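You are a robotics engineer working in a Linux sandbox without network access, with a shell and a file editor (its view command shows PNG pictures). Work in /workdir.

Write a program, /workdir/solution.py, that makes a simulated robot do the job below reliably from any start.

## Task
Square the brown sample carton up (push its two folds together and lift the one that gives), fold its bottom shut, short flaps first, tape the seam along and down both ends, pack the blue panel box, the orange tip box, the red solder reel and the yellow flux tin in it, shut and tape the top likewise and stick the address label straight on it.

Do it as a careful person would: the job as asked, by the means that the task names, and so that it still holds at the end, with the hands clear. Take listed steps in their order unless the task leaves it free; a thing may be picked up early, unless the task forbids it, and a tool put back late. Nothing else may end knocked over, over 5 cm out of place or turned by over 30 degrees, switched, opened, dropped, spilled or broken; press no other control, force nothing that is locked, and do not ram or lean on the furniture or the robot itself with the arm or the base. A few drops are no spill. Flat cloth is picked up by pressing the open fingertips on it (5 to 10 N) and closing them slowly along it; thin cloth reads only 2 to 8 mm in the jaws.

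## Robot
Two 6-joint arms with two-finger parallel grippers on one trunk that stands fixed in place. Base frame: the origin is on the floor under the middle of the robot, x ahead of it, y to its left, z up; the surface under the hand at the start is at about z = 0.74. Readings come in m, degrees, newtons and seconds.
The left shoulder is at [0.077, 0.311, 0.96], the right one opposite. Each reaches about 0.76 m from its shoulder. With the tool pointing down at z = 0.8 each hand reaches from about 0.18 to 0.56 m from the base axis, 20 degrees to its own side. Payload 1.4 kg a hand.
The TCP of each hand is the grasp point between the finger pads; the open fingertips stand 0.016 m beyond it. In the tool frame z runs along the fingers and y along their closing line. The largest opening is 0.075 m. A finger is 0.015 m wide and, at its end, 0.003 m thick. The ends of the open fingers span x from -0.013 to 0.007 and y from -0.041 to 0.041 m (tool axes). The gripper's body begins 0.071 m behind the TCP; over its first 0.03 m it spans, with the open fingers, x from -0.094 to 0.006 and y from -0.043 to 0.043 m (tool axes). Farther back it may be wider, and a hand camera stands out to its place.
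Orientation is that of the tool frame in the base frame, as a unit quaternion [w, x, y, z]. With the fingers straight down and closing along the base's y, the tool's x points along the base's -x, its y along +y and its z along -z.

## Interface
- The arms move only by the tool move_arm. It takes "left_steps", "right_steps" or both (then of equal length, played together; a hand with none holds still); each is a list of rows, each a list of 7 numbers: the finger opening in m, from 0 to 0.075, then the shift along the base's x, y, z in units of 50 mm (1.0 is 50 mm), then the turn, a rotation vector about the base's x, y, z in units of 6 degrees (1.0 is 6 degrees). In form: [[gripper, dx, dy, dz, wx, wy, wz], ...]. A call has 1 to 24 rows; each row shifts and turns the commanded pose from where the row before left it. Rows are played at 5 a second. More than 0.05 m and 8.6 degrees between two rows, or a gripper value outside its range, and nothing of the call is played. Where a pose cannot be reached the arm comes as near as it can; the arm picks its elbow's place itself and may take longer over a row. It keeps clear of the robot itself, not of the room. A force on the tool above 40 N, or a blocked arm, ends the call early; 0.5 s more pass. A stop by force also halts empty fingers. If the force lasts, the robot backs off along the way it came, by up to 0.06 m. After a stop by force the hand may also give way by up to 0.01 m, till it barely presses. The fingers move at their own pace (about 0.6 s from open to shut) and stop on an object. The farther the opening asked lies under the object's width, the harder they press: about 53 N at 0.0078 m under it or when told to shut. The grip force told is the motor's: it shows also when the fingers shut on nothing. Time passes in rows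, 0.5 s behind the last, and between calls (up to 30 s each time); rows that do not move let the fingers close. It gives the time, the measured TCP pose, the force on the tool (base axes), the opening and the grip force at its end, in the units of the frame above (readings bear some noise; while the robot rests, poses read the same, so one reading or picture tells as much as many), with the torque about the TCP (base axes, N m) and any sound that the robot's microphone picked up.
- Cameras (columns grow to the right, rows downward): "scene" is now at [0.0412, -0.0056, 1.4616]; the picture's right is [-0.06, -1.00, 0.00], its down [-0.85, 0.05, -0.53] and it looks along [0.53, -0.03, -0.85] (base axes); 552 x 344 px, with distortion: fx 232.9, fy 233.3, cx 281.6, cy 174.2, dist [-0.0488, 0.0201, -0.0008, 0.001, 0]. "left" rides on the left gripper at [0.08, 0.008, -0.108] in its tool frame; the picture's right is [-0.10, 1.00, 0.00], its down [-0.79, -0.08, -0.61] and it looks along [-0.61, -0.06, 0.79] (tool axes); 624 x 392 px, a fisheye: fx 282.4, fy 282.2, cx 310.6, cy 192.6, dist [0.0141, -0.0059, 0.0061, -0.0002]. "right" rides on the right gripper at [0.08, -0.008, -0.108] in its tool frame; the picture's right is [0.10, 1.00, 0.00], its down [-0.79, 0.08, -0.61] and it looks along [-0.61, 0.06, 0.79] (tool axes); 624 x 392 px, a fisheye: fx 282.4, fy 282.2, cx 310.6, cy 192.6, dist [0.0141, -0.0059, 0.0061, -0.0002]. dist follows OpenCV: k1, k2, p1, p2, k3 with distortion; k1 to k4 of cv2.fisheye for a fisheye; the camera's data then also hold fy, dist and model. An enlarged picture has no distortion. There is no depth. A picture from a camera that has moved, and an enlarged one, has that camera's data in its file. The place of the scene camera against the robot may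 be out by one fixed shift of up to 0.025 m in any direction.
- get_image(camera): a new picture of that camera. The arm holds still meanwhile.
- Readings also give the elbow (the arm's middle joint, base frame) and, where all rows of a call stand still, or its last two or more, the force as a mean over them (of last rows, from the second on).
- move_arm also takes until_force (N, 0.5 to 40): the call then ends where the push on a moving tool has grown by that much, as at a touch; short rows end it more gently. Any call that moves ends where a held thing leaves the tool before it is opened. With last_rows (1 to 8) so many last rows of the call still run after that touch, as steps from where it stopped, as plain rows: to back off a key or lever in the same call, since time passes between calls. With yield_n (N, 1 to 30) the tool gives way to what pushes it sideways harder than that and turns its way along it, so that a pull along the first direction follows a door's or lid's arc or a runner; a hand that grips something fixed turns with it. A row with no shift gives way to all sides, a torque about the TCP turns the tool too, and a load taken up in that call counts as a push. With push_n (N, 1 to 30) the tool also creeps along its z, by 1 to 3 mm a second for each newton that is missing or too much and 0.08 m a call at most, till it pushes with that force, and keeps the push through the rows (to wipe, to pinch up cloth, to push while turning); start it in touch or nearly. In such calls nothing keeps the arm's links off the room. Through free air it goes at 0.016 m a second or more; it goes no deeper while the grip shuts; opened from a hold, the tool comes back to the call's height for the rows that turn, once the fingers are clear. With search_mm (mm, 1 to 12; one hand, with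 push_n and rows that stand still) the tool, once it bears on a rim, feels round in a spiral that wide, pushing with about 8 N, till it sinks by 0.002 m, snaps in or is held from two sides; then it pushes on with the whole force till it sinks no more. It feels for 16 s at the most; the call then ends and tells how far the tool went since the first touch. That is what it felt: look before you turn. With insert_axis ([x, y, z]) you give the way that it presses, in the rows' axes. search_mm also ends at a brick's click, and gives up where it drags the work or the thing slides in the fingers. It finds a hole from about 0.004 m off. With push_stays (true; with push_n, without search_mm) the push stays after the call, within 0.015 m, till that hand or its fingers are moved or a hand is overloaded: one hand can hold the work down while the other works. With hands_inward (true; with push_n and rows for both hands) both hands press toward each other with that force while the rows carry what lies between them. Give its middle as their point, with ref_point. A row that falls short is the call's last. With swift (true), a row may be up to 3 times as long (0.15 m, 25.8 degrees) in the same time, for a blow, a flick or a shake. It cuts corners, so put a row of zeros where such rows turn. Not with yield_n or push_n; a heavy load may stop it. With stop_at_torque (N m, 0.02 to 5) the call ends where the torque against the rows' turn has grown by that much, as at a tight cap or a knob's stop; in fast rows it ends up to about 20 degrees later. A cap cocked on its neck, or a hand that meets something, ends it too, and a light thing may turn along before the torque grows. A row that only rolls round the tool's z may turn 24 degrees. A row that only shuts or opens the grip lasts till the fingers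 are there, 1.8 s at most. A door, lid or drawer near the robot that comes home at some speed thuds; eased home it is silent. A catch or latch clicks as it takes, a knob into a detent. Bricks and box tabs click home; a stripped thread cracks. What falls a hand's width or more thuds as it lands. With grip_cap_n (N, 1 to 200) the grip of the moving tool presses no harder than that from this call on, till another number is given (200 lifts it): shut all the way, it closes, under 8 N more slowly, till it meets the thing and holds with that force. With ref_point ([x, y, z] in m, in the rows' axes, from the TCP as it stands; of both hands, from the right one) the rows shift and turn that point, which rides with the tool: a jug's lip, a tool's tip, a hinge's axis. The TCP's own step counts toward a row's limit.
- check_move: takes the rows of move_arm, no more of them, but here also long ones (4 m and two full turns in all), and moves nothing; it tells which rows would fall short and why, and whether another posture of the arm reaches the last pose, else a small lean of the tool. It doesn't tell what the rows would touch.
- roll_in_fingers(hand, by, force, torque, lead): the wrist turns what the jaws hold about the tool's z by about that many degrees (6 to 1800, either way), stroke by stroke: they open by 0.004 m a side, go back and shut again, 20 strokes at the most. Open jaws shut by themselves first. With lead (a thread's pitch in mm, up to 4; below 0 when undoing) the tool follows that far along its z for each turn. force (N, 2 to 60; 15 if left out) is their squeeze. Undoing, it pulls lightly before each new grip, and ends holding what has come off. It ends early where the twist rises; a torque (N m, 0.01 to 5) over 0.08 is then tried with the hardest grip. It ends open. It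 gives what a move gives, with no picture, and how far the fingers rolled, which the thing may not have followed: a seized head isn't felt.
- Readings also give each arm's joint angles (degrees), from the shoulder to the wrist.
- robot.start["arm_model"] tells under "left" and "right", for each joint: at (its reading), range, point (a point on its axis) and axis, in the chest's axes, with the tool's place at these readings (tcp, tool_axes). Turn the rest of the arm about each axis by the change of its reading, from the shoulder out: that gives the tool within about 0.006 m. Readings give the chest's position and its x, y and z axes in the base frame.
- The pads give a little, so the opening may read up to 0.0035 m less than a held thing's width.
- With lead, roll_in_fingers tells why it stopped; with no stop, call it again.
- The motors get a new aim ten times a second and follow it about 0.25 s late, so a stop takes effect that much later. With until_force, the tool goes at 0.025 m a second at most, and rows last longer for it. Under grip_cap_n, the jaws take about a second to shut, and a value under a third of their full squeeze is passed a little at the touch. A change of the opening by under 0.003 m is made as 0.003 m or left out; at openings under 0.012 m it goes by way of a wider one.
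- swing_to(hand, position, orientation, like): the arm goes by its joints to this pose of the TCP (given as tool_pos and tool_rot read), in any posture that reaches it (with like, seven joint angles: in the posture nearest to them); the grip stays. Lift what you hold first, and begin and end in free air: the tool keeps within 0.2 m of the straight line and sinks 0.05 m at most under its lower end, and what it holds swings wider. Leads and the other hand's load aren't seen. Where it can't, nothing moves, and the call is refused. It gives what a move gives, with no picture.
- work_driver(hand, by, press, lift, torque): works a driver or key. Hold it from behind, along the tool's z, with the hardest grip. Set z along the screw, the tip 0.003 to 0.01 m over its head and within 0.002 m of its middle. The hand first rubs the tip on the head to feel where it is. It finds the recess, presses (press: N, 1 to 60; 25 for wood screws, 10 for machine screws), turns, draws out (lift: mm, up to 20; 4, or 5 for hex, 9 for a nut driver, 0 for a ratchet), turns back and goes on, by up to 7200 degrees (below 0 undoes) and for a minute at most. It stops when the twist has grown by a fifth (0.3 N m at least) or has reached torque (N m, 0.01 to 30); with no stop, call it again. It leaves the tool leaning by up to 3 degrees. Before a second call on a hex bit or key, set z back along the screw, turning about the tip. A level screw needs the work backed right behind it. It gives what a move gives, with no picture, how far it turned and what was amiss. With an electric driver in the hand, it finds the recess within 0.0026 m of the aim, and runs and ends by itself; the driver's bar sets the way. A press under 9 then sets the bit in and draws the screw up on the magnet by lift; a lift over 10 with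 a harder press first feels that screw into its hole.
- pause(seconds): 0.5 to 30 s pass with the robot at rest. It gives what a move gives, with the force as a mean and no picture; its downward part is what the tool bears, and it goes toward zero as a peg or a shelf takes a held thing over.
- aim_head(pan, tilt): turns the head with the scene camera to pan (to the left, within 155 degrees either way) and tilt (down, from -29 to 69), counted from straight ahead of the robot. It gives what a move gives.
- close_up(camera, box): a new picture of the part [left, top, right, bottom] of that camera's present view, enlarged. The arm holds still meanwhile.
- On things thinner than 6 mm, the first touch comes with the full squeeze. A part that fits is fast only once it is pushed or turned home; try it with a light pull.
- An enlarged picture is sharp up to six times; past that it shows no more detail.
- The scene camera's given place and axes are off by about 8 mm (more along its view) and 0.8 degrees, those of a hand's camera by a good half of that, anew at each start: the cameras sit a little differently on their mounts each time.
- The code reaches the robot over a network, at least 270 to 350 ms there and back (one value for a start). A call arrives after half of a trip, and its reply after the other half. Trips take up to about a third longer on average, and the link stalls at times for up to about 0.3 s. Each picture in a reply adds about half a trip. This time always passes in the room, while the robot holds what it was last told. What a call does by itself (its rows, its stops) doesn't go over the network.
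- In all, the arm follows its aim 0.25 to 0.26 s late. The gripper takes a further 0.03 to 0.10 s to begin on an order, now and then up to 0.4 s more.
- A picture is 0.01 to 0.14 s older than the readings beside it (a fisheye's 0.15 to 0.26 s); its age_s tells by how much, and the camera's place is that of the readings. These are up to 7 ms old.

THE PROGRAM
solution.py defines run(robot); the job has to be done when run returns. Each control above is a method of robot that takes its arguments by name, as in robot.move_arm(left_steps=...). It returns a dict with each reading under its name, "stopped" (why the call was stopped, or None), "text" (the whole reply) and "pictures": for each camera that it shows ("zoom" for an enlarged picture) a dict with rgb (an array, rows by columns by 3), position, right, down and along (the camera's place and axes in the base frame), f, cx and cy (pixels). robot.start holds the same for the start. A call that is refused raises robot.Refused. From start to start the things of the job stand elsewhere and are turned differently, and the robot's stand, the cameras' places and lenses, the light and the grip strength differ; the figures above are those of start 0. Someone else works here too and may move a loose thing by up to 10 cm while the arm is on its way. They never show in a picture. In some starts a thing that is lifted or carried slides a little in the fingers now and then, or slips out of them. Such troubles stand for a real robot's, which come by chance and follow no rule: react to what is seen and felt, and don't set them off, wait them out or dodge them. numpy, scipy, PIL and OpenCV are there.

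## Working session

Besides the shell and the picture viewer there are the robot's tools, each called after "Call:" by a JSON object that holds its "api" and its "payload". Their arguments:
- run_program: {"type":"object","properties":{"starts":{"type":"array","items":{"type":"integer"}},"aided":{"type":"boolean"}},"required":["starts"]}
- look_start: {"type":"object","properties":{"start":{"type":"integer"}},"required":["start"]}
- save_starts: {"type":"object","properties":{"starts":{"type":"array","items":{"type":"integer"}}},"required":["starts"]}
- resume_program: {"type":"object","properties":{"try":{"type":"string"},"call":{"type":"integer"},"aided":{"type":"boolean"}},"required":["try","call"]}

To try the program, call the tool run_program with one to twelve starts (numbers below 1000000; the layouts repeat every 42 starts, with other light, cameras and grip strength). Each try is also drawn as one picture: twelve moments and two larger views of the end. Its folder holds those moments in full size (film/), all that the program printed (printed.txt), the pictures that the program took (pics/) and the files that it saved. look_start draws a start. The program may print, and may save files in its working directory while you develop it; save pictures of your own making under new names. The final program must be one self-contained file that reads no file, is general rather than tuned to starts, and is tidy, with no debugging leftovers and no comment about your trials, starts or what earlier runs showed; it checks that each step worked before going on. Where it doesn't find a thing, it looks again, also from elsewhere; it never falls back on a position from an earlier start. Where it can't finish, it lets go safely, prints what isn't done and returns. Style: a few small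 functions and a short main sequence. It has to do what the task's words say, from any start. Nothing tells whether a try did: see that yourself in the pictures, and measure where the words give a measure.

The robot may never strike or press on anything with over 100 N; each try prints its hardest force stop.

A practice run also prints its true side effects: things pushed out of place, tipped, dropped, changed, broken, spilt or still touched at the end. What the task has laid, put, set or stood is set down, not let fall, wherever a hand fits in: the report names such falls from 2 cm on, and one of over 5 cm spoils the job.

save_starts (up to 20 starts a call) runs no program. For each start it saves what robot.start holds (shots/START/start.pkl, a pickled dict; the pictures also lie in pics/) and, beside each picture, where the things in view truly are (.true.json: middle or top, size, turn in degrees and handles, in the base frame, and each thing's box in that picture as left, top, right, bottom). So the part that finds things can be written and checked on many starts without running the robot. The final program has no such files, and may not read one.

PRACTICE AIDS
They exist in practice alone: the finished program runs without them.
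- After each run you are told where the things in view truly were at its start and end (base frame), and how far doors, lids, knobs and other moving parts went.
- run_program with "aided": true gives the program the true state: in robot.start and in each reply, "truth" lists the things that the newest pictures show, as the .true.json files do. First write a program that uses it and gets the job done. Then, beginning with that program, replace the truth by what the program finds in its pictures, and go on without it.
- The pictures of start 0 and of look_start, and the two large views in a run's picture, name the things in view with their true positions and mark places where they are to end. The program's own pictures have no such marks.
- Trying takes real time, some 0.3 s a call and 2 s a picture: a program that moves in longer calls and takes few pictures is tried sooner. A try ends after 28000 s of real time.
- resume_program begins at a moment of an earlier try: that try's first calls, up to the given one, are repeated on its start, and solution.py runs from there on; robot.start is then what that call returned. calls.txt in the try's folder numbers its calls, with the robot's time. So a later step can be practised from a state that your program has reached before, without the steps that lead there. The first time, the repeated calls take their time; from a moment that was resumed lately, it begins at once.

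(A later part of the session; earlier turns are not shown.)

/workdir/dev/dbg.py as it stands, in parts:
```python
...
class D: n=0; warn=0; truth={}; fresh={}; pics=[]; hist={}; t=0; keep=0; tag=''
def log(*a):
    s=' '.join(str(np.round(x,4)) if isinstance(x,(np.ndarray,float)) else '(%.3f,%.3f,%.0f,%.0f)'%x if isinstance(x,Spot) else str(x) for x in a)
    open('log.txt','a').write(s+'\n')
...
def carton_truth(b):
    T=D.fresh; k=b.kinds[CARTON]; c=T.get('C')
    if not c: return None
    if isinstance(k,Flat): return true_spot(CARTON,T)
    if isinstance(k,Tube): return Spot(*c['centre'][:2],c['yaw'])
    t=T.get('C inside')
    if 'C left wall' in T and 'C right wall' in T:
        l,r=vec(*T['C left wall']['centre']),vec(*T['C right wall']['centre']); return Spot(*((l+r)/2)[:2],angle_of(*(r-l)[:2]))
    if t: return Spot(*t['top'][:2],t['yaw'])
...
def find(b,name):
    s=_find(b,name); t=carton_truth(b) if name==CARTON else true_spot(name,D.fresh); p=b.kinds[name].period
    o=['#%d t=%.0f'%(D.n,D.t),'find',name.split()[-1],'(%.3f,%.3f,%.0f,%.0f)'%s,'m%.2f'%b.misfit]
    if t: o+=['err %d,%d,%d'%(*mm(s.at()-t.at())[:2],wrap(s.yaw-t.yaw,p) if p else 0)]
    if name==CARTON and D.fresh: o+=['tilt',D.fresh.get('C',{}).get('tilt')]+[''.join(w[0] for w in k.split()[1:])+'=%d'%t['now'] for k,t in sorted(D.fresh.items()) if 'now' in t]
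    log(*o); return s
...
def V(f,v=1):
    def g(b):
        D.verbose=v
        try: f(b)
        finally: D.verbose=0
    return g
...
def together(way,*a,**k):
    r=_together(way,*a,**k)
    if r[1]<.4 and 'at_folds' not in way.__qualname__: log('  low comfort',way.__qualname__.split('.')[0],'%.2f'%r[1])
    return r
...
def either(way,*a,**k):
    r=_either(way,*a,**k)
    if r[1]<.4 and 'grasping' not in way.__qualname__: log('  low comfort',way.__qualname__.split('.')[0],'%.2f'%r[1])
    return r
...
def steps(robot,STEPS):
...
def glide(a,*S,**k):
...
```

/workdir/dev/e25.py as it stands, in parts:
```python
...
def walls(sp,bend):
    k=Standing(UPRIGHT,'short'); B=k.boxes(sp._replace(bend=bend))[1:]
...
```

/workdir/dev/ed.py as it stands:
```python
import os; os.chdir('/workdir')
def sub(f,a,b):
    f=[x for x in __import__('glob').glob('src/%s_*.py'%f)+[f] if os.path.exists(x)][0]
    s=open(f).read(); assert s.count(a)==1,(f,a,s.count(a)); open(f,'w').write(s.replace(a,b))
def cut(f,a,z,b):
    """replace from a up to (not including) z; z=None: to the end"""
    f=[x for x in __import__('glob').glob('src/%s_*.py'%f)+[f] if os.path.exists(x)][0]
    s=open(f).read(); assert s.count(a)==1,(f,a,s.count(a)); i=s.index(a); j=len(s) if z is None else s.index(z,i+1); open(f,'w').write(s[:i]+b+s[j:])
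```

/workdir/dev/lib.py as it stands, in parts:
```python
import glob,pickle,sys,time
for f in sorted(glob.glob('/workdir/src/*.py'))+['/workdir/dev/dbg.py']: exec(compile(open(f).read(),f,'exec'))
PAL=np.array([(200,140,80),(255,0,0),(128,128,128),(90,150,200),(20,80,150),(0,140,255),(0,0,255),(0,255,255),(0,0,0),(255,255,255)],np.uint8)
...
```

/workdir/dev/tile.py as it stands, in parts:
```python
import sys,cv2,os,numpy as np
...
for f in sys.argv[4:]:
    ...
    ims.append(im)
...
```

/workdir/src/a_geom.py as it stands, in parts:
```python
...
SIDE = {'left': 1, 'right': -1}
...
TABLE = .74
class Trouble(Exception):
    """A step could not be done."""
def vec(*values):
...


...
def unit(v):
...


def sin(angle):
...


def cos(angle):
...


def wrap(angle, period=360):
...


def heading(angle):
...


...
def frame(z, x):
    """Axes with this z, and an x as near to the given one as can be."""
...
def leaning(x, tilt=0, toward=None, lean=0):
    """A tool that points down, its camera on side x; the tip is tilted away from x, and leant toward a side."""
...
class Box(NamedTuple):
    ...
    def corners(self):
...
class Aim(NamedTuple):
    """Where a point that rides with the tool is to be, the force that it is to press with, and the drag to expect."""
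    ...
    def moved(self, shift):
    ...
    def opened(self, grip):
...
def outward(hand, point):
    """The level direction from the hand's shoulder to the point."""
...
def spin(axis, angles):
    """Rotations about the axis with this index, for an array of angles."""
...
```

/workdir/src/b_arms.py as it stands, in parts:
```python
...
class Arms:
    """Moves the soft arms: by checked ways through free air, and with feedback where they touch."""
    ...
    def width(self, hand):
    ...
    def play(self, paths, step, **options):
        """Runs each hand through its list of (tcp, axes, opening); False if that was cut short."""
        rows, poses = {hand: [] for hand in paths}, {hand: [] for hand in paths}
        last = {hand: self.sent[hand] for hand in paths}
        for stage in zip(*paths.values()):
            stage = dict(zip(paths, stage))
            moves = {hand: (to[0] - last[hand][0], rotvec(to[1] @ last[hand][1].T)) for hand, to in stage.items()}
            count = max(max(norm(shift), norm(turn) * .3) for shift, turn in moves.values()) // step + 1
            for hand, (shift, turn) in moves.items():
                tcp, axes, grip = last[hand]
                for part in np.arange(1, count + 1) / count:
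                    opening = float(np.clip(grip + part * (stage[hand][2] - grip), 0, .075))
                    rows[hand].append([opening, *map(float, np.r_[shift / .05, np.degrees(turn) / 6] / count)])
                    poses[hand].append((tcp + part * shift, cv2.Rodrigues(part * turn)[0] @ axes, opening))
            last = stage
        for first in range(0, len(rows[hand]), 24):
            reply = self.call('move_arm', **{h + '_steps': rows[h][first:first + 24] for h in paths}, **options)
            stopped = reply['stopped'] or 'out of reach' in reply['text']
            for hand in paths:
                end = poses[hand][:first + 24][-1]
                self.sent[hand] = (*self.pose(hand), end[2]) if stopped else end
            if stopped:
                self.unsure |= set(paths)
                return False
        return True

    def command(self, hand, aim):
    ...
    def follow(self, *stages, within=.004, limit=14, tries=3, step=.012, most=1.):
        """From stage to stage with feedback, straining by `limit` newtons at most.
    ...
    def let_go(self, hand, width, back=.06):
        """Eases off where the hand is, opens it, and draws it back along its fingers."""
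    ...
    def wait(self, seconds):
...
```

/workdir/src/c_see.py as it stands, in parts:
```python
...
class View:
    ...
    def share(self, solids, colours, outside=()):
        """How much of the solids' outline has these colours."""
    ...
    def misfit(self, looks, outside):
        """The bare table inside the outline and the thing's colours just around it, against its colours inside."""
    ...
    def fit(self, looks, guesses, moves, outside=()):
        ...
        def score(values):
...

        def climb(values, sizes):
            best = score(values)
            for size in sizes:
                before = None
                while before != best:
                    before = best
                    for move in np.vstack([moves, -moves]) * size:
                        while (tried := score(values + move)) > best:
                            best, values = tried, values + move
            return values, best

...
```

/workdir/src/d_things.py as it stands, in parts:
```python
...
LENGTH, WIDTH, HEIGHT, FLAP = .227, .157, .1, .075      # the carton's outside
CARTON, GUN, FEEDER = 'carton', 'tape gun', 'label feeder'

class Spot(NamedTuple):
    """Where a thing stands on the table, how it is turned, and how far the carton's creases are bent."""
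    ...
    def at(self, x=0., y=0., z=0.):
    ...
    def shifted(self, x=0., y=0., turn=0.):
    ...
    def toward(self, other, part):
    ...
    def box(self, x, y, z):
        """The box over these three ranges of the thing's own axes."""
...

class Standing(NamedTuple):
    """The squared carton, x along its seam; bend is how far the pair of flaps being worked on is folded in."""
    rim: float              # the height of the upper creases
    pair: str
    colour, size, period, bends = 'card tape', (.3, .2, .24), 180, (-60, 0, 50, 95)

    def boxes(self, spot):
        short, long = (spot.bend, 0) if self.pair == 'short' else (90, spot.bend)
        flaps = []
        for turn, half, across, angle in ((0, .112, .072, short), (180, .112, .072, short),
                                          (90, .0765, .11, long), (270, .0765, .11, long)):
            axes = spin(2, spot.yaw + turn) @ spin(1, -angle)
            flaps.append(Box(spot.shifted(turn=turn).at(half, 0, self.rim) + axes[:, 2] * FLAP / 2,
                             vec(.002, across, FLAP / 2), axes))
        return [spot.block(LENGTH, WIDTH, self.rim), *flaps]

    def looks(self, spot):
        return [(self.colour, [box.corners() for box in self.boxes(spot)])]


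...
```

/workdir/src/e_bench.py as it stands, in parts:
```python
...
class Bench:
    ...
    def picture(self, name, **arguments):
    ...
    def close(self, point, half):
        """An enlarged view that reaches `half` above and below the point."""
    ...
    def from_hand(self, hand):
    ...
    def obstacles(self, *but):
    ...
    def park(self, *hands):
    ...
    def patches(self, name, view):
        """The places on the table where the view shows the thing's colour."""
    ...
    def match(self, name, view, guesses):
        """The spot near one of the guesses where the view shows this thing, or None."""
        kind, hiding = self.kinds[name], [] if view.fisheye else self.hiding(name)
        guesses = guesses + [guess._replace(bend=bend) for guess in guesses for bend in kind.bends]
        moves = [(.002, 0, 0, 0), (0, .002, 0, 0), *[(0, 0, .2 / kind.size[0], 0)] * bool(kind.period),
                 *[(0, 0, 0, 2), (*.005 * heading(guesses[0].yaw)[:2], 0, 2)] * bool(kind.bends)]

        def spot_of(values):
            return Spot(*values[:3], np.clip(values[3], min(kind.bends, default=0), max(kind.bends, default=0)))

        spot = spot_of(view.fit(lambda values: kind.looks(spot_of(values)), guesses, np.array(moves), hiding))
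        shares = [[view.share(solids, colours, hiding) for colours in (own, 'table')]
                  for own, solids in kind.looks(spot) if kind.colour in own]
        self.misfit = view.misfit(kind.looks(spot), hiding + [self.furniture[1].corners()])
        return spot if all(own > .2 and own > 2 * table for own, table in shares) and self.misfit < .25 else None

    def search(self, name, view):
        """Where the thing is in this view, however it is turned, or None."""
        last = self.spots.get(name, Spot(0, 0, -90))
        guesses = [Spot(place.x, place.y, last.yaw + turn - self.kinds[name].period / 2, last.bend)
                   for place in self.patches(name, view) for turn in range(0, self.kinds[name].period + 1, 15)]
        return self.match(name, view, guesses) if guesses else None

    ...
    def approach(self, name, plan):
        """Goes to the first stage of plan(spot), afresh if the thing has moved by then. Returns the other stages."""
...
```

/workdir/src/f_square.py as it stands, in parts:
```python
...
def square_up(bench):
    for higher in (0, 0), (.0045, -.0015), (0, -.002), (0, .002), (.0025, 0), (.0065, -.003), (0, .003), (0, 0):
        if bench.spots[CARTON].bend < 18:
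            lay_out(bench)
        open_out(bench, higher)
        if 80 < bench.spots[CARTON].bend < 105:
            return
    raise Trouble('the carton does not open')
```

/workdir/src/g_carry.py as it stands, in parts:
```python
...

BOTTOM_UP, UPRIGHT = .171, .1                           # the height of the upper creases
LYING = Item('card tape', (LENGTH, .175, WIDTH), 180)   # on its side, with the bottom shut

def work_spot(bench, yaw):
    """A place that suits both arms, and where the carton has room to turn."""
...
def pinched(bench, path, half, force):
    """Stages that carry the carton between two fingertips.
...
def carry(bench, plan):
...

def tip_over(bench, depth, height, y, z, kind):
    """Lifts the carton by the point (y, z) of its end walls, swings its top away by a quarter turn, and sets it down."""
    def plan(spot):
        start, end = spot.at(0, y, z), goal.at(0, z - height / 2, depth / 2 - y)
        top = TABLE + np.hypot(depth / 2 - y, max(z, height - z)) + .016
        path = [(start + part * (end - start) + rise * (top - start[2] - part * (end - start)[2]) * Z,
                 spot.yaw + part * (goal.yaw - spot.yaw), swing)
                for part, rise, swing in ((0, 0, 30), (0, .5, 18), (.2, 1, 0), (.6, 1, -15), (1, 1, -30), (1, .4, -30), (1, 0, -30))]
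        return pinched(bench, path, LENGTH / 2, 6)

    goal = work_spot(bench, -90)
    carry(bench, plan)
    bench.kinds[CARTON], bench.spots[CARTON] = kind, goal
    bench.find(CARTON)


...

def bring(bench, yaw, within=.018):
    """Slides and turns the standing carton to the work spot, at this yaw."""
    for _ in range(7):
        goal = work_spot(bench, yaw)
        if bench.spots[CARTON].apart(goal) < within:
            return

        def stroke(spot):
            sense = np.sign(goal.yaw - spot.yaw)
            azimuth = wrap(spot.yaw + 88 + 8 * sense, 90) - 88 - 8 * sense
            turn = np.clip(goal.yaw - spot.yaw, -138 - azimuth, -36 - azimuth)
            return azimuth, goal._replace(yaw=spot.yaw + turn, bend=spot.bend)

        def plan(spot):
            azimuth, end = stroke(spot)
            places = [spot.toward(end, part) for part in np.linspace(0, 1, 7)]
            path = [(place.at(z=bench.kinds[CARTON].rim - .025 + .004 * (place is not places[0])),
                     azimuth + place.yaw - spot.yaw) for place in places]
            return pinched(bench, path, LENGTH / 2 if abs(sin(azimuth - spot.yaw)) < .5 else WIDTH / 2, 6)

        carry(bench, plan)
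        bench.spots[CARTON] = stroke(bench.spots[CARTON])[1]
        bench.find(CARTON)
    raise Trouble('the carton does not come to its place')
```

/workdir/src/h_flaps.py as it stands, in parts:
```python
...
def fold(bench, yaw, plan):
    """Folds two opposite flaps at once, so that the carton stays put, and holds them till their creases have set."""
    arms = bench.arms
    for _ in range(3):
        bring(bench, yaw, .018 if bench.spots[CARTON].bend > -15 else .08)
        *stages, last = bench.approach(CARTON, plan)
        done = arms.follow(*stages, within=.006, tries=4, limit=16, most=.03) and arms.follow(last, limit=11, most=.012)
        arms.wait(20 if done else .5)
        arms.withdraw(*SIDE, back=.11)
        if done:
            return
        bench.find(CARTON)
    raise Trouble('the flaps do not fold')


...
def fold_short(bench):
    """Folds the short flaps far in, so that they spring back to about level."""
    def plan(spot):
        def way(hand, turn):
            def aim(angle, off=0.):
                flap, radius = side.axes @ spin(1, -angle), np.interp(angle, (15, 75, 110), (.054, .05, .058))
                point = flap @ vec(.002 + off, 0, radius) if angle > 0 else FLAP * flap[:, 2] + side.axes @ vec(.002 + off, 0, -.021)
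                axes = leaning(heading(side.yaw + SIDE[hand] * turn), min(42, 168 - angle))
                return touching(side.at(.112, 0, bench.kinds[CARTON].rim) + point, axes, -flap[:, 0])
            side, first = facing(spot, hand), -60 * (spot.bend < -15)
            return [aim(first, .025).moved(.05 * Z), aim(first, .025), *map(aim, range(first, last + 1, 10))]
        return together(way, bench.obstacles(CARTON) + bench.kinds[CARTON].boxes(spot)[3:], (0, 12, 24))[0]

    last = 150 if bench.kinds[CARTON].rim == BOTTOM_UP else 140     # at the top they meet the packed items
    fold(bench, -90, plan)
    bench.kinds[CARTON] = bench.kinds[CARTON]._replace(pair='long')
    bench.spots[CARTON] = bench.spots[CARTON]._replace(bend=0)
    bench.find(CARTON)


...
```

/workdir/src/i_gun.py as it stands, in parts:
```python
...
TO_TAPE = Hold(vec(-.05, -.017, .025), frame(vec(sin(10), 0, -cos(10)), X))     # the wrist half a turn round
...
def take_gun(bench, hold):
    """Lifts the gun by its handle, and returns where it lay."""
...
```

```bash
cd /workdir; cat > /tmp/e.py <<'E'
exec(open('/workdir/dev/ed.py').read())
sub('d','''class Standing(NamedTuple):''','''class Sleeve:
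    """The opened carton on its end, with no flap folded; bend is the angle between its walls."""
    colour, size, period, bends, rim = 'card', (.3, .2, .246), 180, (25, 60, 90, 125), BOTTOM_UP

    def boxes(self, spot):
        short, long = spot.shifted(turn=spot.bend), spot
        return [Box(spot.at(z=.123) + s * apart * across.axes[:, 0], vec(half, .002, .123), wall.axes)
                for wall, half, across, apart in ((short, WIDTH / 2, long, .112), (long, LENGTH / 2, short, .0765))
                for s in (1, -1)]

    def looks(self, spot):
        return [(self.colour, [box.corners() for box in self.boxes(spot)])]


class Standing(NamedTuple):''')
sub('d','''CARTON, GUN,''','''BOTTOM_UP, UPRIGHT = .171, .1                           # the height of its upper creases
CARTON, GUN,''')
sub('g','''BOTTOM_UP, UPRIGHT = .171, .1                           # the height of the upper creases
''','')
sub('c','''        def climb(values, sizes):
            best = score(values)
''','''        def climb(values, sizes):
            best, start, most = score(values), values, 36 * np.abs(moves).max(0)
''')
sub('c','while (tried := score(values + move)) > best:','while (abs(values + move - start) <= most).all() and (tried := score(values + move)) > best:')
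sub('e','''        guesses = [Spot(place.x, place.y, last.yaw + turn - self.kinds[name].period / 2, last.bend)
                   for place in self.patches(name, view) for turn in range(0, self.kinds[name].period + 1, 15)]
''','''        most = 30 if name == CARTON and name in self.spots else self.kinds[name].period // 2
        guesses = [Spot(place.x, place.y, last.yaw + turn, last.bend)
                   for place in self.patches(name, view) for turn in range(-most, most + 1, 15)]
''')
sub('f','if 80 < bench.spots[CARTON].bend < 105:','if bench.spots[CARTON].bend > 72:')
cut('g','def tip_over(','def bring(','''def tip_over(bench):
    """Lifts the carton by its end walls, swings its taped bottom away by a quarter turn, and sets it down."""
    def plan(spot):
        start, end = spot.at(0, -.045, .113), goal.at(0, .025, .123)
        path = [(start + part * (end - start) + rise * (TABLE + .182 - start[2]) * Z,
                 spot.yaw + part * (goal.yaw - spot.yaw), swing)
                for part, rise, swing in ((0, 0, 30), (0, .5, 18), (.2, 1, 0), (.6, 1, -15), (1, .9, -30), (1, .4, -30), (1, 0, -30))]
        return pinched(bench, path, LENGTH / 2, 11)

    standing, goal = bench.kinds[CARTON], work_spot(bench, -90)
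    goal = goal._replace(x=max(goal.x, .37))
    for _ in range(3):
        bring(bench, -90, .03)
        carry(bench, plan)
        bench.kinds[CARTON], bench.spots[CARTON] = LYING, goal
        spot = bench.find(CARTON)
        if bench.detail.share([spot.box((-.1, .1), (.01, .075), (WIDTH, WIDTH)).corners()], 'card tape') < .95:
            return                                      # the printed wall is uppermost
        bench.kinds[CARTON], bench.spots[CARTON] = standing, spot._replace(bend=90)
    raise Trouble('the carton does not tip over')


def stand_up(bench, kind=Sleeve(), bend=90):
    """Scoops up the near upper flap, carries the carton by it, and tips it over its far lower edge at the work spot."""
    def plan(spot):
        def way(hand, first, skew, last, offset):
            def aim(pitch, slope, width=0., part=0., lift=0.):
                bent = (slope - pitch) * (width == 0) + 4 * part * (width > 0)
                body = spot.toward(goal, part).axes @ spin(0, -pitch)
                foot = (1 - part) * spot.at(0, (kind.rim + FLAP) / 2, lift) + part * goal.at(0, -WIDTH / 2, lift)
                axes = body @ spin(0, pitch - slope) @ spin(2, -SIDE[hand] * skew) @ frame(Y, -SIDE[hand] * X)
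                edge = foot + body @ vec(-SIDE[hand] * offset, -kind.rim - FLAP * cos(bent), .155 + FLAP * sin(bent))
                return Aim(edge, axes, width, vec(0, -SIDE[hand] * width / 2 * (1 - part), -.022))

            start = aim(0, first, .062).opened(.075)
            scoop = [aim(part * first, first, width) for part, width in ((.2, .06), (.5, .04), (.75, .022), (.85, 0))]
            carried = [aim(slope - 4, slope, 0, part, .014) for part, slope in np.linspace((0, first), (1, last), 6)]
            return [start.moved(-.07 * start.axes[:, 2]), start, *scoop, aim(first - 19, first), *carried,
                    aim(last - 6, last, 0, 1), aim(last, last, .014, 1), aim(90, last, .035, 1)]
        return either(way, bench.obstacles(CARTON), (20, 30, 40, 50), (20, 30, 10), (84, 78, 72), (0, .04))[0]

    arms, goal = bench.arms, work_spot(bench, -90)
    for _ in range(4):
        bench.park()
        stages = bench.approach(CARTON, plan)
        hand, = stages[0]
        arms.follow(stages[0])
        arms.glide(*stages[1:5], step=.008)
        arms.wait(.5)
        if arms.width(hand) > .001 and arms.glide(*stages[5:], step=.01):
            bench.kinds[CARTON], bench.spots[CARTON] = kind, goal._replace(bend=bend)
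        arms.let_go(hand, .04)
        bench.find(CARTON)
        if bench.kinds[CARTON] is kind:
            return
    raise Trouble('the carton cannot be stood up')


def turn_over(bench):
    tip_over(bench)
    stand_up(bench, Standing(UPRIGHT, 'short'), 0)


def true_up(bench):
    """Open jaws astride the two sharper corners press them together, under the camera, till the walls are square."""
    def plan(spot):
        def way(hand, flip, lean):
            wall = -SIDE[hand] * spot.axes[:, 0], -SIDE[hand] * sense * heading(spot.yaw + spot.bend)
            corner, out = spot.at(z=.22) + (LENGTH * wall[0] + WIDTH * wall[1]) / 2, unit(wall[0] + wall[1])
            aim = Aim(corner, leaning(flip * out, 0, outward(hand, corner), lean), .04)
            return [aim.moved(.012 * out + .06 * Z), aim.moved(.012 * out), aim.moved(-.035 * out)]
        return together(way, bench.obstacles(CARTON), (1, -1), (30, 20, 40))[0]

    arms = bench.arms
    for _ in range(4):
        if abs(bench.spots[CARTON].bend - 90) < 2.6:
            return
        sense = np.sign(90 - bench.spots[CARTON].bend)
        stage, _ = bench.approach(CARTON, plan)
        arms.follow(stage)
        inward, step = unit(stage['right'].point - stage['left'].point), .012
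        for _ in range(25):
            stage = {hand: aim.moved(SIDE[hand] * step * inward) for hand, aim in stage.items()}
            if not arms.glide(stage, step=.005) or (short := sense * (90 - bench.find(CARTON).bend)) < 1:
                break
            step = np.clip(.0007 * short, .0015, .006)
        arms.glide(*({hand: aim.moved(-SIDE[hand] * .02 * inward + rise * Z) for hand, aim in stage.items()} for rise in (0, .07)))
        bench.find(CARTON)
    raise Trouble('the carton does not stay square')


''')
sub('g','''    """Slides and turns the standing carton to the work spot, at this yaw."""
''','''    """Slides and turns the standing carton to the work spot, at this yaw."""
    force = 6 if isinstance(bench.kinds[CARTON], Sleeve) else 9
''')
sub('g','else WIDTH / 2, 6)','else WIDTH / 2, force)')
sub('h','''        bring(bench, yaw, .018 if bench.spots[CARTON].bend > -15 else .08)
''','''        if isinstance(bench.kinds[CARTON], Sleeve):     # pushed at its ends, it folds flat unless it is square
            bring(bench, yaw, .05)
            true_up(bench)
        else:
            bring(bench, yaw, .018 if bench.spots[CARTON].bend > -15 else .08)
''')
sub('h','boxes(spot)[3:]','boxes(spot)[-2:]')
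sub('h',"bench.kinds[CARTON] = bench.kinds[CARTON]._replace(pair='long')","bench.kinds[CARTON] = Standing(bench.kinds[CARTON].rim, 'long')")
sub('dev/dbg.py',"    t=T.get('C inside')\n","    t=T.get('C inside')\n    if k is LYING or k==LYING: return Spot(*c['centre'][:2],wrap(c['yaw']+90,180)-90).shifted(0,-.0375)\n")
E
python3 /tmp/e.py; cat src/j_tape.py src/k_pack.py
```

```text
# ---------------------------------------------------------------- taping

def on_top(bench, spot, x=0., y=0., z=0.):
    return spot.at(x, y, bench.kinds[CARTON].rim + .0035 + z)


def holding_shut(bench, spot):
    """The left fingers, astride the seam toward its left end, close both long flaps and hold them down."""
    def way(hand, tilt):
        def aim(angle):
            width = min(.075, 2 * (.0765 - .056 * sin(angle) + .003 * cos(angle)))
            return Aim(on_top(bench, spot, -.075, 0, .056 * cos(angle)), leaning(-spot.axes[:, 0], tilt), width, TIP + .006 * X)
        return [aim(45).moved(.06 * Z), aim(45).moved(.01 * Z),
                *(aim(angle).pressing(NONE, -5 * Z) for angle in (55, 65, 75, 85)), aim(90).pressing(-12 * Z)]
    return either(way, bench.obstacles(CARTON), (42, 34, 26), hands=['left'])[0]


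def rolling(bench, spot, x, z, push=NONE):
    """The gun upright, its roller at this place over the seam."""
    axes = spot.axes @ np.column_stack([-Z, X, -Y])
    return TO_TAPE.aim(on_top(bench, spot, x, 0, z), axes, ROLLER).pressing(spot.axes @ push, GUN_WEIGHT)


def roller_error(bench):
    """The level shift from where the scene camera sees the held gun's roller to where the arm reads it."""
    arms = bench.arms
    roller, axes = arms.point('right', arms.aim['right'].at), arms.pose('right')[1] @ TO_TAPE.axes.T
    view, parts = bench.close(roller + .04 * Z, .12), Gun().looks(Spot(0, 0, 0))

    def looks(values):
        turned = rot(roller - view.origin, values[2]) @ axes
        return [(colours, [roller - vec(*values[:2], 0) + (solid - TABLE * Z - ROLLER) @ turned.T for solid in solids])
                for colours, solids in parts]

    guesses = list(product(np.linspace(-.03, .03, 5), np.linspace(-.03, .03, 5), [0]))
    values = view.fit(looks, guesses, np.array([(.002, 0, 0), (0, .002, 0), (0, 0, 1), (0, .002, 1), (0, .002, -1)]))
    return vec(*values[:2], 0)


def roll_tape(bench, spot):
    """Rolls tape up the right end wall and along the seam to past its middle."""
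    arms, error = bench.arms, np.zeros(3)

    def roll(x, z, push=NONE):
        aim = rolling(bench, spot, x, z, push).moved(error)
        if push.any():
            felt = arms.feel('right', aim)
            error[:] += felt
            if felt[2] < -.014:
                raise Trouble('the roller slid off the carton')
        elif not arms.follow({'right': aim}, within=.003, limit=9, tries=4):
            raise Trouble('the tape gun was stopped')

    roll(.175, -.015)
    error += roller_error(bench)
    for press in (6, 8, 9):
        roll(.15, -.055)
        arms.sounds = ''
        for part in (.3, .6):
            roll(.126, -.055, -part * press * X)
        for z in (-.055, -.055, -.045, -.035, -.025, -.015, -.008):
            roll(.126, z, -press * X)
        roll(.126, -.008, -X)
        if 'rip' in arms.sounds:
            break
    else:
        raise Trouble('the tape does not stick')
    roll(.128, .022)
    roll(.095, .022)
    for press in (2, 4):
        roll(.095, .0125, -press * Z)
    for x in np.linspace(.095, -.022, 8):
        roll(x, .0125, -6 * Z)


def lay_strip(bench):
    """One strip of tape while the left hand holds the flaps shut; whether the gun rolled all the way."""
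    arms = bench.arms
    bring(bench, -40)
    bench.park('left')
    rest = take_gun(bench, TO_TAPE)
    try:
        bench.approach(CARTON, lambda spot: [{'right': rolling(bench, spot, .18, .03)}])
        arms.follow(*bench.approach(CARTON, lambda spot: holding_shut(bench, spot)), limit=12, tries=2)
        bench.spots[CARTON] = bench.spots[CARTON]._replace(bend=90)
        roll_tape(bench, bench.find(CARTON))
        rolled = True
    except Trouble as trouble:
        print('Taping:', trouble)
        rolled = False
    here = arms.aim['right']._replace(point=arms.point('right', arms.aim['right'].at), push=NONE)
    arms.lead['right'] = np.zeros(6)
    arms.glide(*({'right': here.moved(up * Z + .007 * bench.spots[CARTON].axes[:, 0])} for up in (.04, .135)))   # parts the tape
    arms.withdraw('left')
    put_gun(bench, TO_TAPE, rest)
    bench.park()
    bench.find(CARTON)
    return rolled


def taped(bench):
    """Whether the seam differs in hue from the card beside it, all along its +x half."""
    spot = bench.spots[CARTON]
    view = bench.close_on(CARTON, spot)
    for x in np.linspace(0, .1, 6):
        card, *tape = (view.hue_at([on_top(bench, spot, x, y) for y in places]) for places in ((-.05, .05), [-.011], [.011]))
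        if min(norm(hue - card) for hue in tape) < .1:
            return False
    return spot.bend > 75


def tape_seam(bench):
    """Two strips, each from an end wall to past the middle."""
    for turn in (0, -180):
        bench.spots[CARTON] = bench.spots[CARTON].shifted(turn=turn)
        if not any(lay_strip(bench) and taped(bench) for _ in range(3)):
            raise Trouble('the seam is not taped')


# ---------------------------------------------------------------- packing

GRASP = TIP - vec(.003, 0, .012)                        # where the middle of a held item is
# How far past the carton's middle each item goes, and the tool's tilt there. The tall box keeps clear of the flaps' arcs.
SLOTS = {'blue panel box': (.014, 6), 'red solder reel': (.068, 24), 'yellow flux tin': (.068, 24),
         'orange tip box': (.04, 15)}


def packing_list(bench):
    """Each item with its hand and its row in the carton: 1 is the far one, -1 the near one."""
    from_left = sorted(SLOTS, key=lambda name: -bench.spots[name].y)
    return [(name, hand, row) for hand, names in zip(SIDE, (from_left[:2], from_left[2:]))
            for name, row in zip(sorted(names, key=list(SLOTS).index), (1, -1))]


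def grasping(hand, name, spot, obstacles):
    """The easiest stages from above the item to around it, and their score."""
    def way(hand, turn, more, lean):
        x = heading(spot.yaw + turn) if kind.period else spin(2, turn) @ -out
        aim = Aim(spot.at(z=.02 + lean / 4000), leaning(x, SLOTS[name][1] + more, out, lean), min(.075, kind.size[1] + .03), GRASP)
        return [aim.moved(.06 * (Z - aim.axes[:, 2])), aim.moved(.022 * (Z - aim.axes[:, 2])), aim]

    kind, out = ITEMS[name], outward(hand, spot.at())
    return either(way, obstacles, (0, 180) if kind.period else (0, 25, -25, 50, -50, 80, -80),
                  (0, 10, -10, 20, -20), (0, 8, 400 * kind.size[2]), hands=[hand])


def bring_within_reach(bench, hand, name):
    """Drags the item till the hand can take it."""
    def ease(spot):
        return np.clip(grasping(hand, name, spot, bench.obstacles(name))[1], -.3, .8)

    def worth(shift):
        end = spot._replace(x=spot.x + shift[0], y=spot.y + shift[1])
        room = bench.room(spot.at(z=.01) + np.outer((.4, .7, 1), shift), name) - kind.size[0] / 2
        return ease(end) - shift @ outward(hand, spot.at()) - 2 * norm(shift) - 9 * (room < .005 or not bench.holds(end))

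    kind = ITEMS[name]
    for _ in range(3):
        spot = bench.spots[name]
        if ease(spot) > .4:
            return
        shift = max((length * heading(way) for length in (.04, .07, .11) for way in range(0, 360, 30)), key=worth)
        drag(bench, name, vec(0, 0, kind.size[2]) - .005 * unit(shift) @ spot.axes, shift, 6)


def carried(aim, start, end):
    """The aim, moved along with a thing that goes from one spot to another."""
    turn = end.axes @ start.axes.T
    return aim._replace(point=end.at() + turn @ (aim.point - start.at()), axes=turn @ aim.axes)


def holds_item(bench, hand):
    return bench.arms.width(hand) > .015


def pick(bench, hand, name):
    """Lifts the item. Returns where it lay, and the hand's aims on the way down to it."""
    arms = bench.arms
    for _ in range(5):
        bench.park()
        bench.find(name)
        bring_within_reach(bench, hand, name)
        spot = bench.spots[name]
        above, near, at = (stage[hand] for stage in grasping(hand, name, spot, bench.obstacles(name))[0])
        bench.go({hand: above})
        arms.follow({hand: near}, within=.003)
        seen = bench.match(name, bench.from_hand(hand), [spot])
        if seen and seen.apart(spot) < .035:
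            across = unit(at.axes[:, 1] * vec(1, 1, 0))
            between = Spot(*(spot.at() + across * (across @ (seen.at() - spot.at())))[:2], seen.yaw)
            arms.follow(*({hand: carried(aim, spot, between)} for aim in (near, at)), within=.003, limit=6, tries=2)
            arms.grip(hand, 0, grip_cap_n=25)
            arms.wait(1)
            if holds_item(bench, hand):
                arms.load[hand] = np.r_[GRASP, ITEMS[name].size[0] / 2][None]
                arms.glide({hand: at.moved(.08 * Z).opened(0)})
                del bench.spots[name]
                return spot, [above, near, at]
        arms.let_go(hand, .075)
    raise Trouble('the %s cannot be gripped' % name)


def set_down(bench, hand, aims):
    """Lowers the held item through the aims till it rests, and comes back the same way. False if it was lost."""
    arms = bench.arms
    *way, last = ({hand: aim.opened(0)} for aim in aims)
    bench.go(way[0])
    held = holds_item(bench, hand) and arms.follow(*way, tries=2, limit=7)
    if held:
        arms.glide({hand: last[hand].pressing(-3 * Z)}, step=.005)
    held = held and holds_item(bench, hand)
    width = min(.075, arms.width(hand) + .012)
    arms.let_go(hand, width, .03)
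    arms.grip(hand, width, grip_cap_n=200)
    del arms.load[hand]
    arms.glide(*({hand: stage[hand].opened(width)} for stage in way[1::-1]))
    return held


def clear_behind(bench):
    """Moves aside the items that the carton would hide or shield at its work spot."""
    def ease(spot):
        sight = beads(spot.at(), bench.whole.origin, ITEMS[name].size[1] / 2, 40)
        seen = .5 + min(box.gap(sight).min() for box in carton) / .1
        return min(seen, grasping(hand, name, spot, bench.obstacles(name, CARTON) + carton)[1], .8)

    def worth(goal):
        reach = comfort(hand, [carried(aim, start, goal) for aim in aims], bench.obstacles()).min()
        return min(ease(goal), reach) + 3 * min(bench.room(goal.at(z=.01)[None]), .1) - .5 * norm(goal.at() - start.at())

    for name, hand, _ in packing_list(bench):
        carton = Standing(UPRIGHT, 'short').boxes(work_spot(bench, -90)._replace(bend=-45))
        if abs(bench.spots[name].y) < .2 and ease(bench.spots[name]) < .4:
            start, aims = pick(bench, hand, name)
            goals = [Spot(x, y, start.yaw + angle_of(*outward(hand, vec(x, y, 0))[:2]) - angle_of(*outward(hand, start.at())[:2]))
                     for x in np.arange(.3, .7, .04) for y in SIDE[hand] * np.arange(.14, .52, .04)]
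            goal = max(filter(bench.holds, goals), key=worth)
            set_down(bench, hand, [carried(aim, start, goal) for aim in aims])
            bench.spots[name] = goal
            bench.park()
            bench.find(name)


def placing(bench, hand, name, row, spot):
    """The stages from above the carton to its floor."""
    def way(hand, more_tilt, more_lean):
        def aim(height, early, across):
            axes = leaning(side.axes[:, 0], tilt + early * more_tilt, away, 9 * row * across + early * more_lean)
            return Aim(side.at(-past, 0, height) + .028 * row * across * away, axes, 0., GRASP)
        return [aim(.225, 1, 0), aim(.13, .6, 0), aim(.08, .15, .7), aim(.045, 0, 1), aim(.026, 0, 1)]

    side, (past, tilt) = facing(spot, hand), SLOTS[name]
    away = -SIDE[hand] * side.axes[:, 1]
    return way(hand, *easiest(hand, way, bench.obstacles(CARTON), (0, 12, 24), (10, 18, 26))[0])


def lies_in_carton(bench, hand, name):
    """Whether the camera of the hand above the carton sees the item's colour in it."""
    view = bench.from_hand(hand)
    return view.share([bench.spots[CARTON].block(LENGTH, WIDTH, .04).corners()], ITEMS[name].colour.split()[0]) > .01


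def pack(bench):
    splay(bench)
    for name, hand, row in packing_list(bench):
        for _ in range(3):
            spot, _ = pick(bench, hand, name)
            above, *aims = placing(bench, hand, name, row, bench.spots[CARTON])
            bench.go({hand: above})
            done = set_down(bench, hand, placing(bench, hand, name, row, bench.find(CARTON)))
            if lies_in_carton(bench, hand, name) or done:
                break
            bench.spots[name] = spot
        else:
            raise Trouble('the %s is not in the carton' % name)
    bench.park()
    bench.find(CARTON)
```

```bash
cd /workdir; python3 - <<'E'
exec(open('/workdir/dev/ed.py').read())
sub('g','''    goal = goal._replace(x=max(goal.x, .37))
''','')
sub('j','    return spot.bend > 75\n','    return True\n')
E
dev/lg 102_start3 over 18; dev/lg 102_start12 long 40 | grep -v 'find gun'; dev/lg 102_start0 long 40 | grep -v 'find gun' | head -14; ls runs/102_start3/ov*; grep -E '^ *(24[4-9]|35[0-5])\b' runs/102_start12/calls.txt | cut -c1-200
```

```text
runs/102_start3
== over call 404 t=848
#407 t=853 find carton (0.357,-0.022,-92,3) m0.01 err -1,-1,0 tilt 90 lbf=89 lw=88 rbf=89
#413 t=864 find carton (0.389,-0.021,-90,3) m0.01 err -1,-1,1 tilt 90 lbf=89 lw=88 rbf=89
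#417 t=877 find carton (0.389,-0.021,-90,4) m0.00 err -1,-1,1 tilt 90 lbf=89 lw=88 rbf=89
#435 t=919 find carton (0.387,-0.021,-90,-39) m0.01 err -2,-1,0 tilt 90 lbf=89 ltf=-40 lw=88 rbf=89 rtf=-41
#438 t=928 find box (0.687,0.201,-11,0) m0.05 err -3,0,1
 hand sees blue [29 -2] -2 m0.05
#450 t=953 find carton (0.387,-0.021,-90,-38) m0.00 err -2,-1,0 tilt 90 bbf=89 fbf=89 ltf=-40 lw=88 rtf=-41
 in carton blue True [10 36 24] yaw 2 tilt 3
#466 t=980 find reel (0.639,0.086,-90,0) m0.13 err -3,0,0
 no match red solder reel m0.69
#476 t=1000 find reel (0.639,0.086,-90,0) m0.13 err -3,0,0
 no match red solder reel m0.52
#485 t=1019 find reel (0.639,0.086,-90,0) m0.14 err -3,0,0
 no match red solder reel m0.65
#495 t=1039 find reel (0.639,0.086,-90,0) m0.13 err -3,0,0
 no match red solder reel m0.61
#505 t=1058 find reel (0.639,0.086,-90,0) m0.13 err -3,0,0
runs/102_start12
== long call 197 t=442
#200 t=450 find carton (0.381,-0.019,0,55) m0.04 err 6,4,0 tilt 90 bbf=53 fbf=53 lbf=91 lw=87 rbf=99
#208 t=466 find carton (0.384,-0.018,-39,58) m0.03 err 4,2,1 tilt 90 bbf=53 fbf=53 lbf=91 lw=87 rbf=99
 ! 248 move_arm ['stopped in row 1 (right hand): the force on the tool passed its limit at 40 N']
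#265 t=551 find carton (0.385,-0.019,-38,47) m0.05 err 7,0,1 tilt 90 bbf=53 fbf=53 lbf=91 rbf=99
#267 t=555 find carton (0.386,-0.019,-39,46) m0.05 err 6,1,1 tilt 90 bbf=53 fbf=53 lbf=91 lw=87 rbf=99
#277 t=569 find carton (0.389,-0.019,-38,47) m0.06 err 9,2,1 tilt 90 bbf=89 fbf=90 lbf=91 lw=87 rbf=99
 roller [9 -16] 1.25
 ! 309 move_arm ['heard: snap']
#321 t=642 find carton (0.386,-0.018,-37,60) m0.04 err 5,2,1 tilt 90 fbf=90 lbf=91 lw=87 rbf=99
 taped False [0, 0, 0, 0, 24, 38, 37, 37, 37, 37, 57]
 ! 354 move_arm ['stopped in row 2 (right hand): the force on the tool passed its limit at 40 N']
#364 t=707 find carton (0.386,-0.018,-37,52) m0.05 err 8,0,1 tilt 90 bbf=90 fbf=90 lbf=91 rbf=99
#366 t=711 find carton (0.388,-0.018,-37,51) m0.06 err 7,2,1 tilt 90 bbf=90 fbf=90 lbf=91 lw=87 rbf=99
#375 t=724 find carton (0.387,-0.016,-38,51) m0.06 err 9,2,0 tilt 90 bbf=90 fbf=90 lbf=91 lw=87 rbf=99
 roller [13 -21] 1.0
 ! 406 move_arm ['heard: snap']
#418 t=794 find carton (0.385,-0.017,-37,62) m0.03 err 4,2,1 tilt 90 fbf=90 lbf=91 lw=87 rbf=99
 taped False [0, 0, 0, 0, 21, 38, 37, 37, 37, 36, 52]
#429 t=816 find carton (0.386,-0.017,-37,49) m0.05 err 7,0,1 tilt 90 bbf=90 fbf=90 lbf=91 rbf=99
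#431 t=820 find carton (0.388,-0.019,-37,49) m0.06 err 7,0,1 tilt 90 bbf=90 fbf=90 lbf=91 lw=87 rbf=99
#439 t=832 find carton (0.387,-0.016,-37,49) m0.06 err 9,2,0 tilt 90 bbf=90 fbf=90 lbf=91 lw=87 rbf=99
 roller [14 -14] 0.25
 ! 468 move_arm ['heard: snap']
runs/102_start0
== long call 231 t=496
#234 t=503 find carton (0.388,-0.023,-2,60) m0.05 err 2,2,0 tilt 90 bbf=53 fbf=49 lbf=93 lw=87 rbf=89
#242 t=518 find carton (0.381,-0.016,-39,64) m0.05 err 1,0,0 tilt 90 bbf=53 fbf=49 lbf=93 lw=87 rbf=89
#254 t=546 find carton (0.381,-0.016,-37,64) m0.07 err 3,-2,1 tilt 90 bbf=53 fbf=49 lbf=93 rbf=89
#256 t=550 find carton (0.381,-0.014,-38,60) m0.07 err 1,2,0 tilt 90 bbf=53 fbf=49 lbf=93 lw=87 rbf=89
#267 t=565 find carton (0.387,-0.012,-40,90) m0.07 err 1,3,0 tilt 90 bbf=89 fbf=90 lbf=93 lw=90 rbf=90
 roller [5 -6] 1.0
 ! 296 move_arm ['heard: snap']
#308 t=637 find carton (0.388,-0.015,-38,90) m0.03 err 1,1,1 tilt 90 fbf=90 lbf=93 lw=90 rbf=90
 taped True [0, 0, 11, 39, 39, 37, 37, 38, 38, 38, 46]
#312 t=646 find carton (0.388,-0.016,-219,90) m0.03 err 1,0,1 tilt 90 bbf=89 fbf=90 lbf=93 lw=90 rbf=90
#323 t=670 find carton (0.385,-0.018,-128,88) m0.02 err 1,3,1 tilt 90 bbf=89 fbf=90 lbf=93 lw=90 rbf=90
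#326 t=680 find carton (0.384,-0.019,-130,88) m0.02 err 0,2,0 tilt 90 bbf=89 fbf=90 lbf=93 lw=90 rbf=90
runs/102_start3/ov237.png
runs/102_start3/ov324.png
runs/102_start3/ov443.png
runs/102_start3/ov470.png
runs/102_start3/ov479.png
runs/102_start3/ov489.png
runs/102_start3/ov499.png
runs/102_start3/ov509.png
244 517.5 s move_arm
245 519.3 s move_arm
246 520.5 s move_arm
247 521.6 s move_arm
248 523.1 s move_arm
249 524.5 s pause
350 682.7 s move_arm
351 684.4 s move_arm
352 685.9 s move_arm
353 686.2 s close_up
354 687.7 s move_arm
355 690.1 s move_arm
```

```bash
cd /workdir; cat src/i_gun.py; sed -n '232,256p;338,360p' runs/102_start12/calls.txt | awk '{printf "%s:%s ",$1,$4}'; echo; dev/lg 102_start12 long 14 | grep 'find gun'; dev/lg 102_start0 long 40 | grep -A3 -B3 PRINT; python3 dev/tile.py view/t.png 2 624 runs/102_start3/ov470.png runs/102_start3/ov443.png
```

```text
# ---------------------------------------------------------------- handling the tape gun

ROLLER, BALANCE, GUN_WEIGHT = vec(.141, -.05, .029), vec(.015, 0, .026), 4 * Z
GUN_BALLS = np.vstack([beads((-.14, -.017, .029), (-.02, -.017, .029), .018, 6),
                       beads((.09, -.03, .029), ROLLER, .026, 2),
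                       np.c_[vec(.037, .0075, .029) + .028 * spin(2, np.arange(0, 360, 60))[..., 0], np.full(6, .031)]])
TO_MOVE = [Hold(vec(x, -.017, .029), frame(vec(sin(slant), 0, -cos(slant)), -X))
           for x, slant in ((-.06, 18), (-.068, 8), (-.076, 0), (-.088, -10))]
TO_TAPE = Hold(vec(-.05, -.017, .025), frame(vec(sin(10), 0, -cos(10)), X))     # the wrist half a turn round


def over_gun(hold, spot, height, grip=0.):
    return hold.aim(spot.at(*BALANCE) + height * Z, spot.axes, BALANCE, grip)


def holds_gun(bench):
    return .016 < bench.arms.width('right') < .03


def take_gun(bench, hold):
    """Lifts the gun by its handle, and returns where it lay."""
    arms = bench.arms
    for _ in range(4):
        stages = bench.approach(GUN, lambda spot: [{'right': over_gun(hold, spot, up, .06)} for up in (.09, .035, 0)])
        arms.follow(*stages, within=.003, limit=8)
        arms.grip('right', 0)
        arms.wait(.5)
        if holds_gun(bench):
            spot = bench.spots.pop(GUN)
            arms.load['right'] = hold.load(GUN_BALLS)
            arms.glide(*({'right': over_gun(hold, spot, up).pressing(NONE, GUN_WEIGHT)} for up in (.01, .09)), step=.01)
            return spot
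        arms.let_go('right', .06)
    raise Trouble('the tape gun cannot be gripped')


def put_gun(bench, hold, spot):
    arms = bench.arms
    above, near = ({'right': over_gun(hold, spot, up).pressing(NONE, GUN_WEIGHT)} for up in (.1, .025))
    bench.go(above)
    arms.follow(near)
    arms.glide({'right': over_gun(hold, spot, -.002)}, step=.005)
    arms.let_go('right', .06, .08)
    del arms.load['right']
    bench.spots[GUN] = spot
    bench.find(GUN)


def gun_rest(bench):
    """A free spot off to the right, where the gun lies so that the hand can take it either way round."""
    def room(spot):
        balls = placed(GUN_BALLS, spot.at(), spot.axes)
        free = min(box.gap(balls).min() for box in bench.furniture[1:] + bench.things(GUN) + TRUNK)
        on_table = min(balls[4:, 0].min() - bench.near, balls[4:, 1].min() - bench.right) - .03
        aside = (np.linalg.norm((balls[:, :2] - (.42, 0)) * (.7, 1), axis=1) - balls[:, 3]).min()
        return min(free / .035, 1) + min(on_table / .02, 0) + 4 * min(aside, .34)

    def ease(spot):
        aims = [over_gun(hold, spot, up, .06) for hold in (TO_MOVE[1], TO_TAPE) for up in (0, .1)]
        return comfort('right', aims, bench.obstacles(GUN)).min()

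    spots = [Spot(x, y, angle_of(x - .06, y + .3) + turn) for x in np.arange(.22, .56, .02)
             for y in np.arange(-.6, -.15, .025) for turn in (70, 85, 100, -70, -85, -100)]
    return max(sorted(spots, key=room)[-600:], key=lambda spot: room(spot) + 2 * min(ease(spot), .6))


def easiest_hold(bench, *spots):
    """The hold that suits the gun best at all these spots, and its score."""
    scores = [comfort('right', [over_gun(hold, spot, up, .06) for spot in spots for up in (0, .09)],
                      bench.obstacles(GUN)).min().clip(max=.7) for hold in TO_MOVE]
    return TO_MOVE[np.argmax(scores)], max(scores)


def move_gun(bench, goal):
    for _ in range(3):
        if easiest_hold(bench, bench.spots[GUN])[1] < .4:
            drag(bench, GUN, vec(.037, .0075, .058), .045 * X, 12)      # the handle is too near the trunk
    hold = easiest_hold(bench, bench.spots[GUN], goal)[0]
    take_gun(bench, hold)
    put_gun(bench, hold, goal)
232:move_arm 233:move_arm 234:pause 235:move_arm 236:move_arm 237:move_arm 238:move_arm 239:close_up 240:move_arm 241:close_up 242:move_arm 243:move_arm 244:move_arm 245:move_arm 246:move_arm 247:move_arm 248:move_arm 249:pause 250:move_arm 251:move_arm 252:move_arm 253:move_arm 254:swing_to 255:close_up 256:move_arm 338:close_up 339:move_arm 340:close_up 341:move_arm 342:move_arm 343:move_arm 344:move_arm 345:move_arm 346:move_arm 347:move_arm 348:pause 349:move_arm 350:move_arm 351:move_arm 352:move_arm 353:close_up 354:move_arm 355:move_arm 356:swing_to 357:close_up 358:move_arm 359:move_arm 360:move_arm 
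#211 t=475 find gun (0.253,-0.499,44,0) m0.02 err -1,9,0
#224 t=492 find gun (0.297,-0.495,59,0) m0.01 err -2,8,0
#226 t=494 find gun (0.297,-0.495,59,0) m0.01 err -2,8,0
#239 t=511 find gun (0.340,-0.487,76,0) m0.01 err -2,8,0
#241 t=513 find gun (0.340,-0.487,76,0) m0.01 err -2,8,0
#255 t=531 find gun (0.383,-0.481,90,0) m0.01 err -2,8,0
#257 t=533 find gun (0.382,-0.481,90,0) m0.01 err -3,8,0
#359 t=750 find carton (0.391,-0.013,-41,90) m0.06 err 2,3,0 tilt 90 bbf=89 fbf=90 lbf=93 rbf=89
 roller [5 -8] 1.5
 ! 388 move_arm ['right hand out of reach: row 2 (row 2: the arm would meet the other arm; short by 0.006 m and 0.0 degrees)']
 PRINT Taping: the right arm was stopped
 ! 389 move_arm ['heard: snap']
#399 t=817 find gun (0.279,-0.514,47,0) m0.02 err -4,11,0
#402 t=825 find carton (0.389,-0.016,-41,90) m0.03 err 1,2,0 tilt 90 bbf=90 lbf=93 lw=90 rbf=90
```

View /workdir/view/t.png

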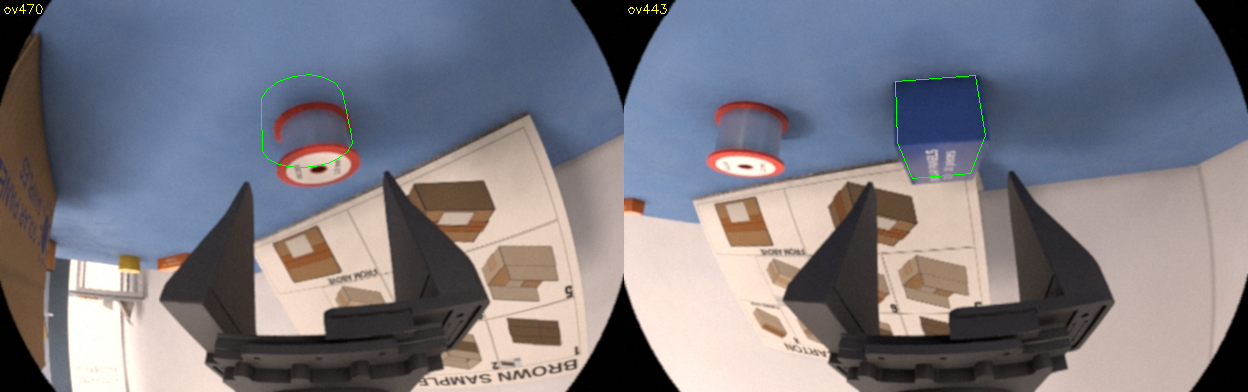

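```bash
cd /workdir; python3 - <<'E'
exec(open('/workdir/dev/ed.py').read())
cut('e','        shares = [[view.share(','    def search(','''        shares = [[view.share(solids, colours, hiding) for colours in (own, 'table')]
                  for own, solids in kind.looks(spot) if kind.colour in own]
        if view.fisheye:                                # seen from low down, shiny things mirror the table
            return spot if all(own > .15 for own, _ in shares) else None
        self.misfit = view.misfit(kind.looks(spot), hiding + [self.furniture[1].corners()])
        return spot if all(own > .2 and own > 2 * table for own, table in shares) and self.misfit < .25 else None

''')
sub('k','seen.apart(spot) < .035','seen.apart(spot) < .045')
E
cat > dev/y1.py <<'E'
def t(b):
    bring(b,-40); b.park('left'); D.joints=1
    _g=Arms.glide
    def g(a,*S,**k):
        r=_g(a,*S,**k); b.close(b.spots[GUN].at(),.15) if GUN in b.spots else 0; cv2.imwrite('g%d.png'%D.n,b.detail.picture['rgb'][...,::-1]); log('    gun',D.fresh.get('red tape gun',{}).get('centre'),D.fresh.get('red tape gun',{}).get('yaw'),'w',a.width('right')); return r
    Arms.glide=g
    n=[0]; _h=holds_gun
    def h(b):
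        log('   holds',b.arms.width('right')); b.from_hand('right'); n[0]+=1
        if n[0]>1: raise Trouble('x')
        return _h(b)
    globals()['holds_gun']=h
    V(lambda b:take_gun(b,TO_TAPE))(b)
def run(robot):
    steps(robot,[('long',0),('t',t)])
E
dev/res "102_start12:long" dev/y1.py
```

```text
runs/102_start12 long call 197
19:45:33
```

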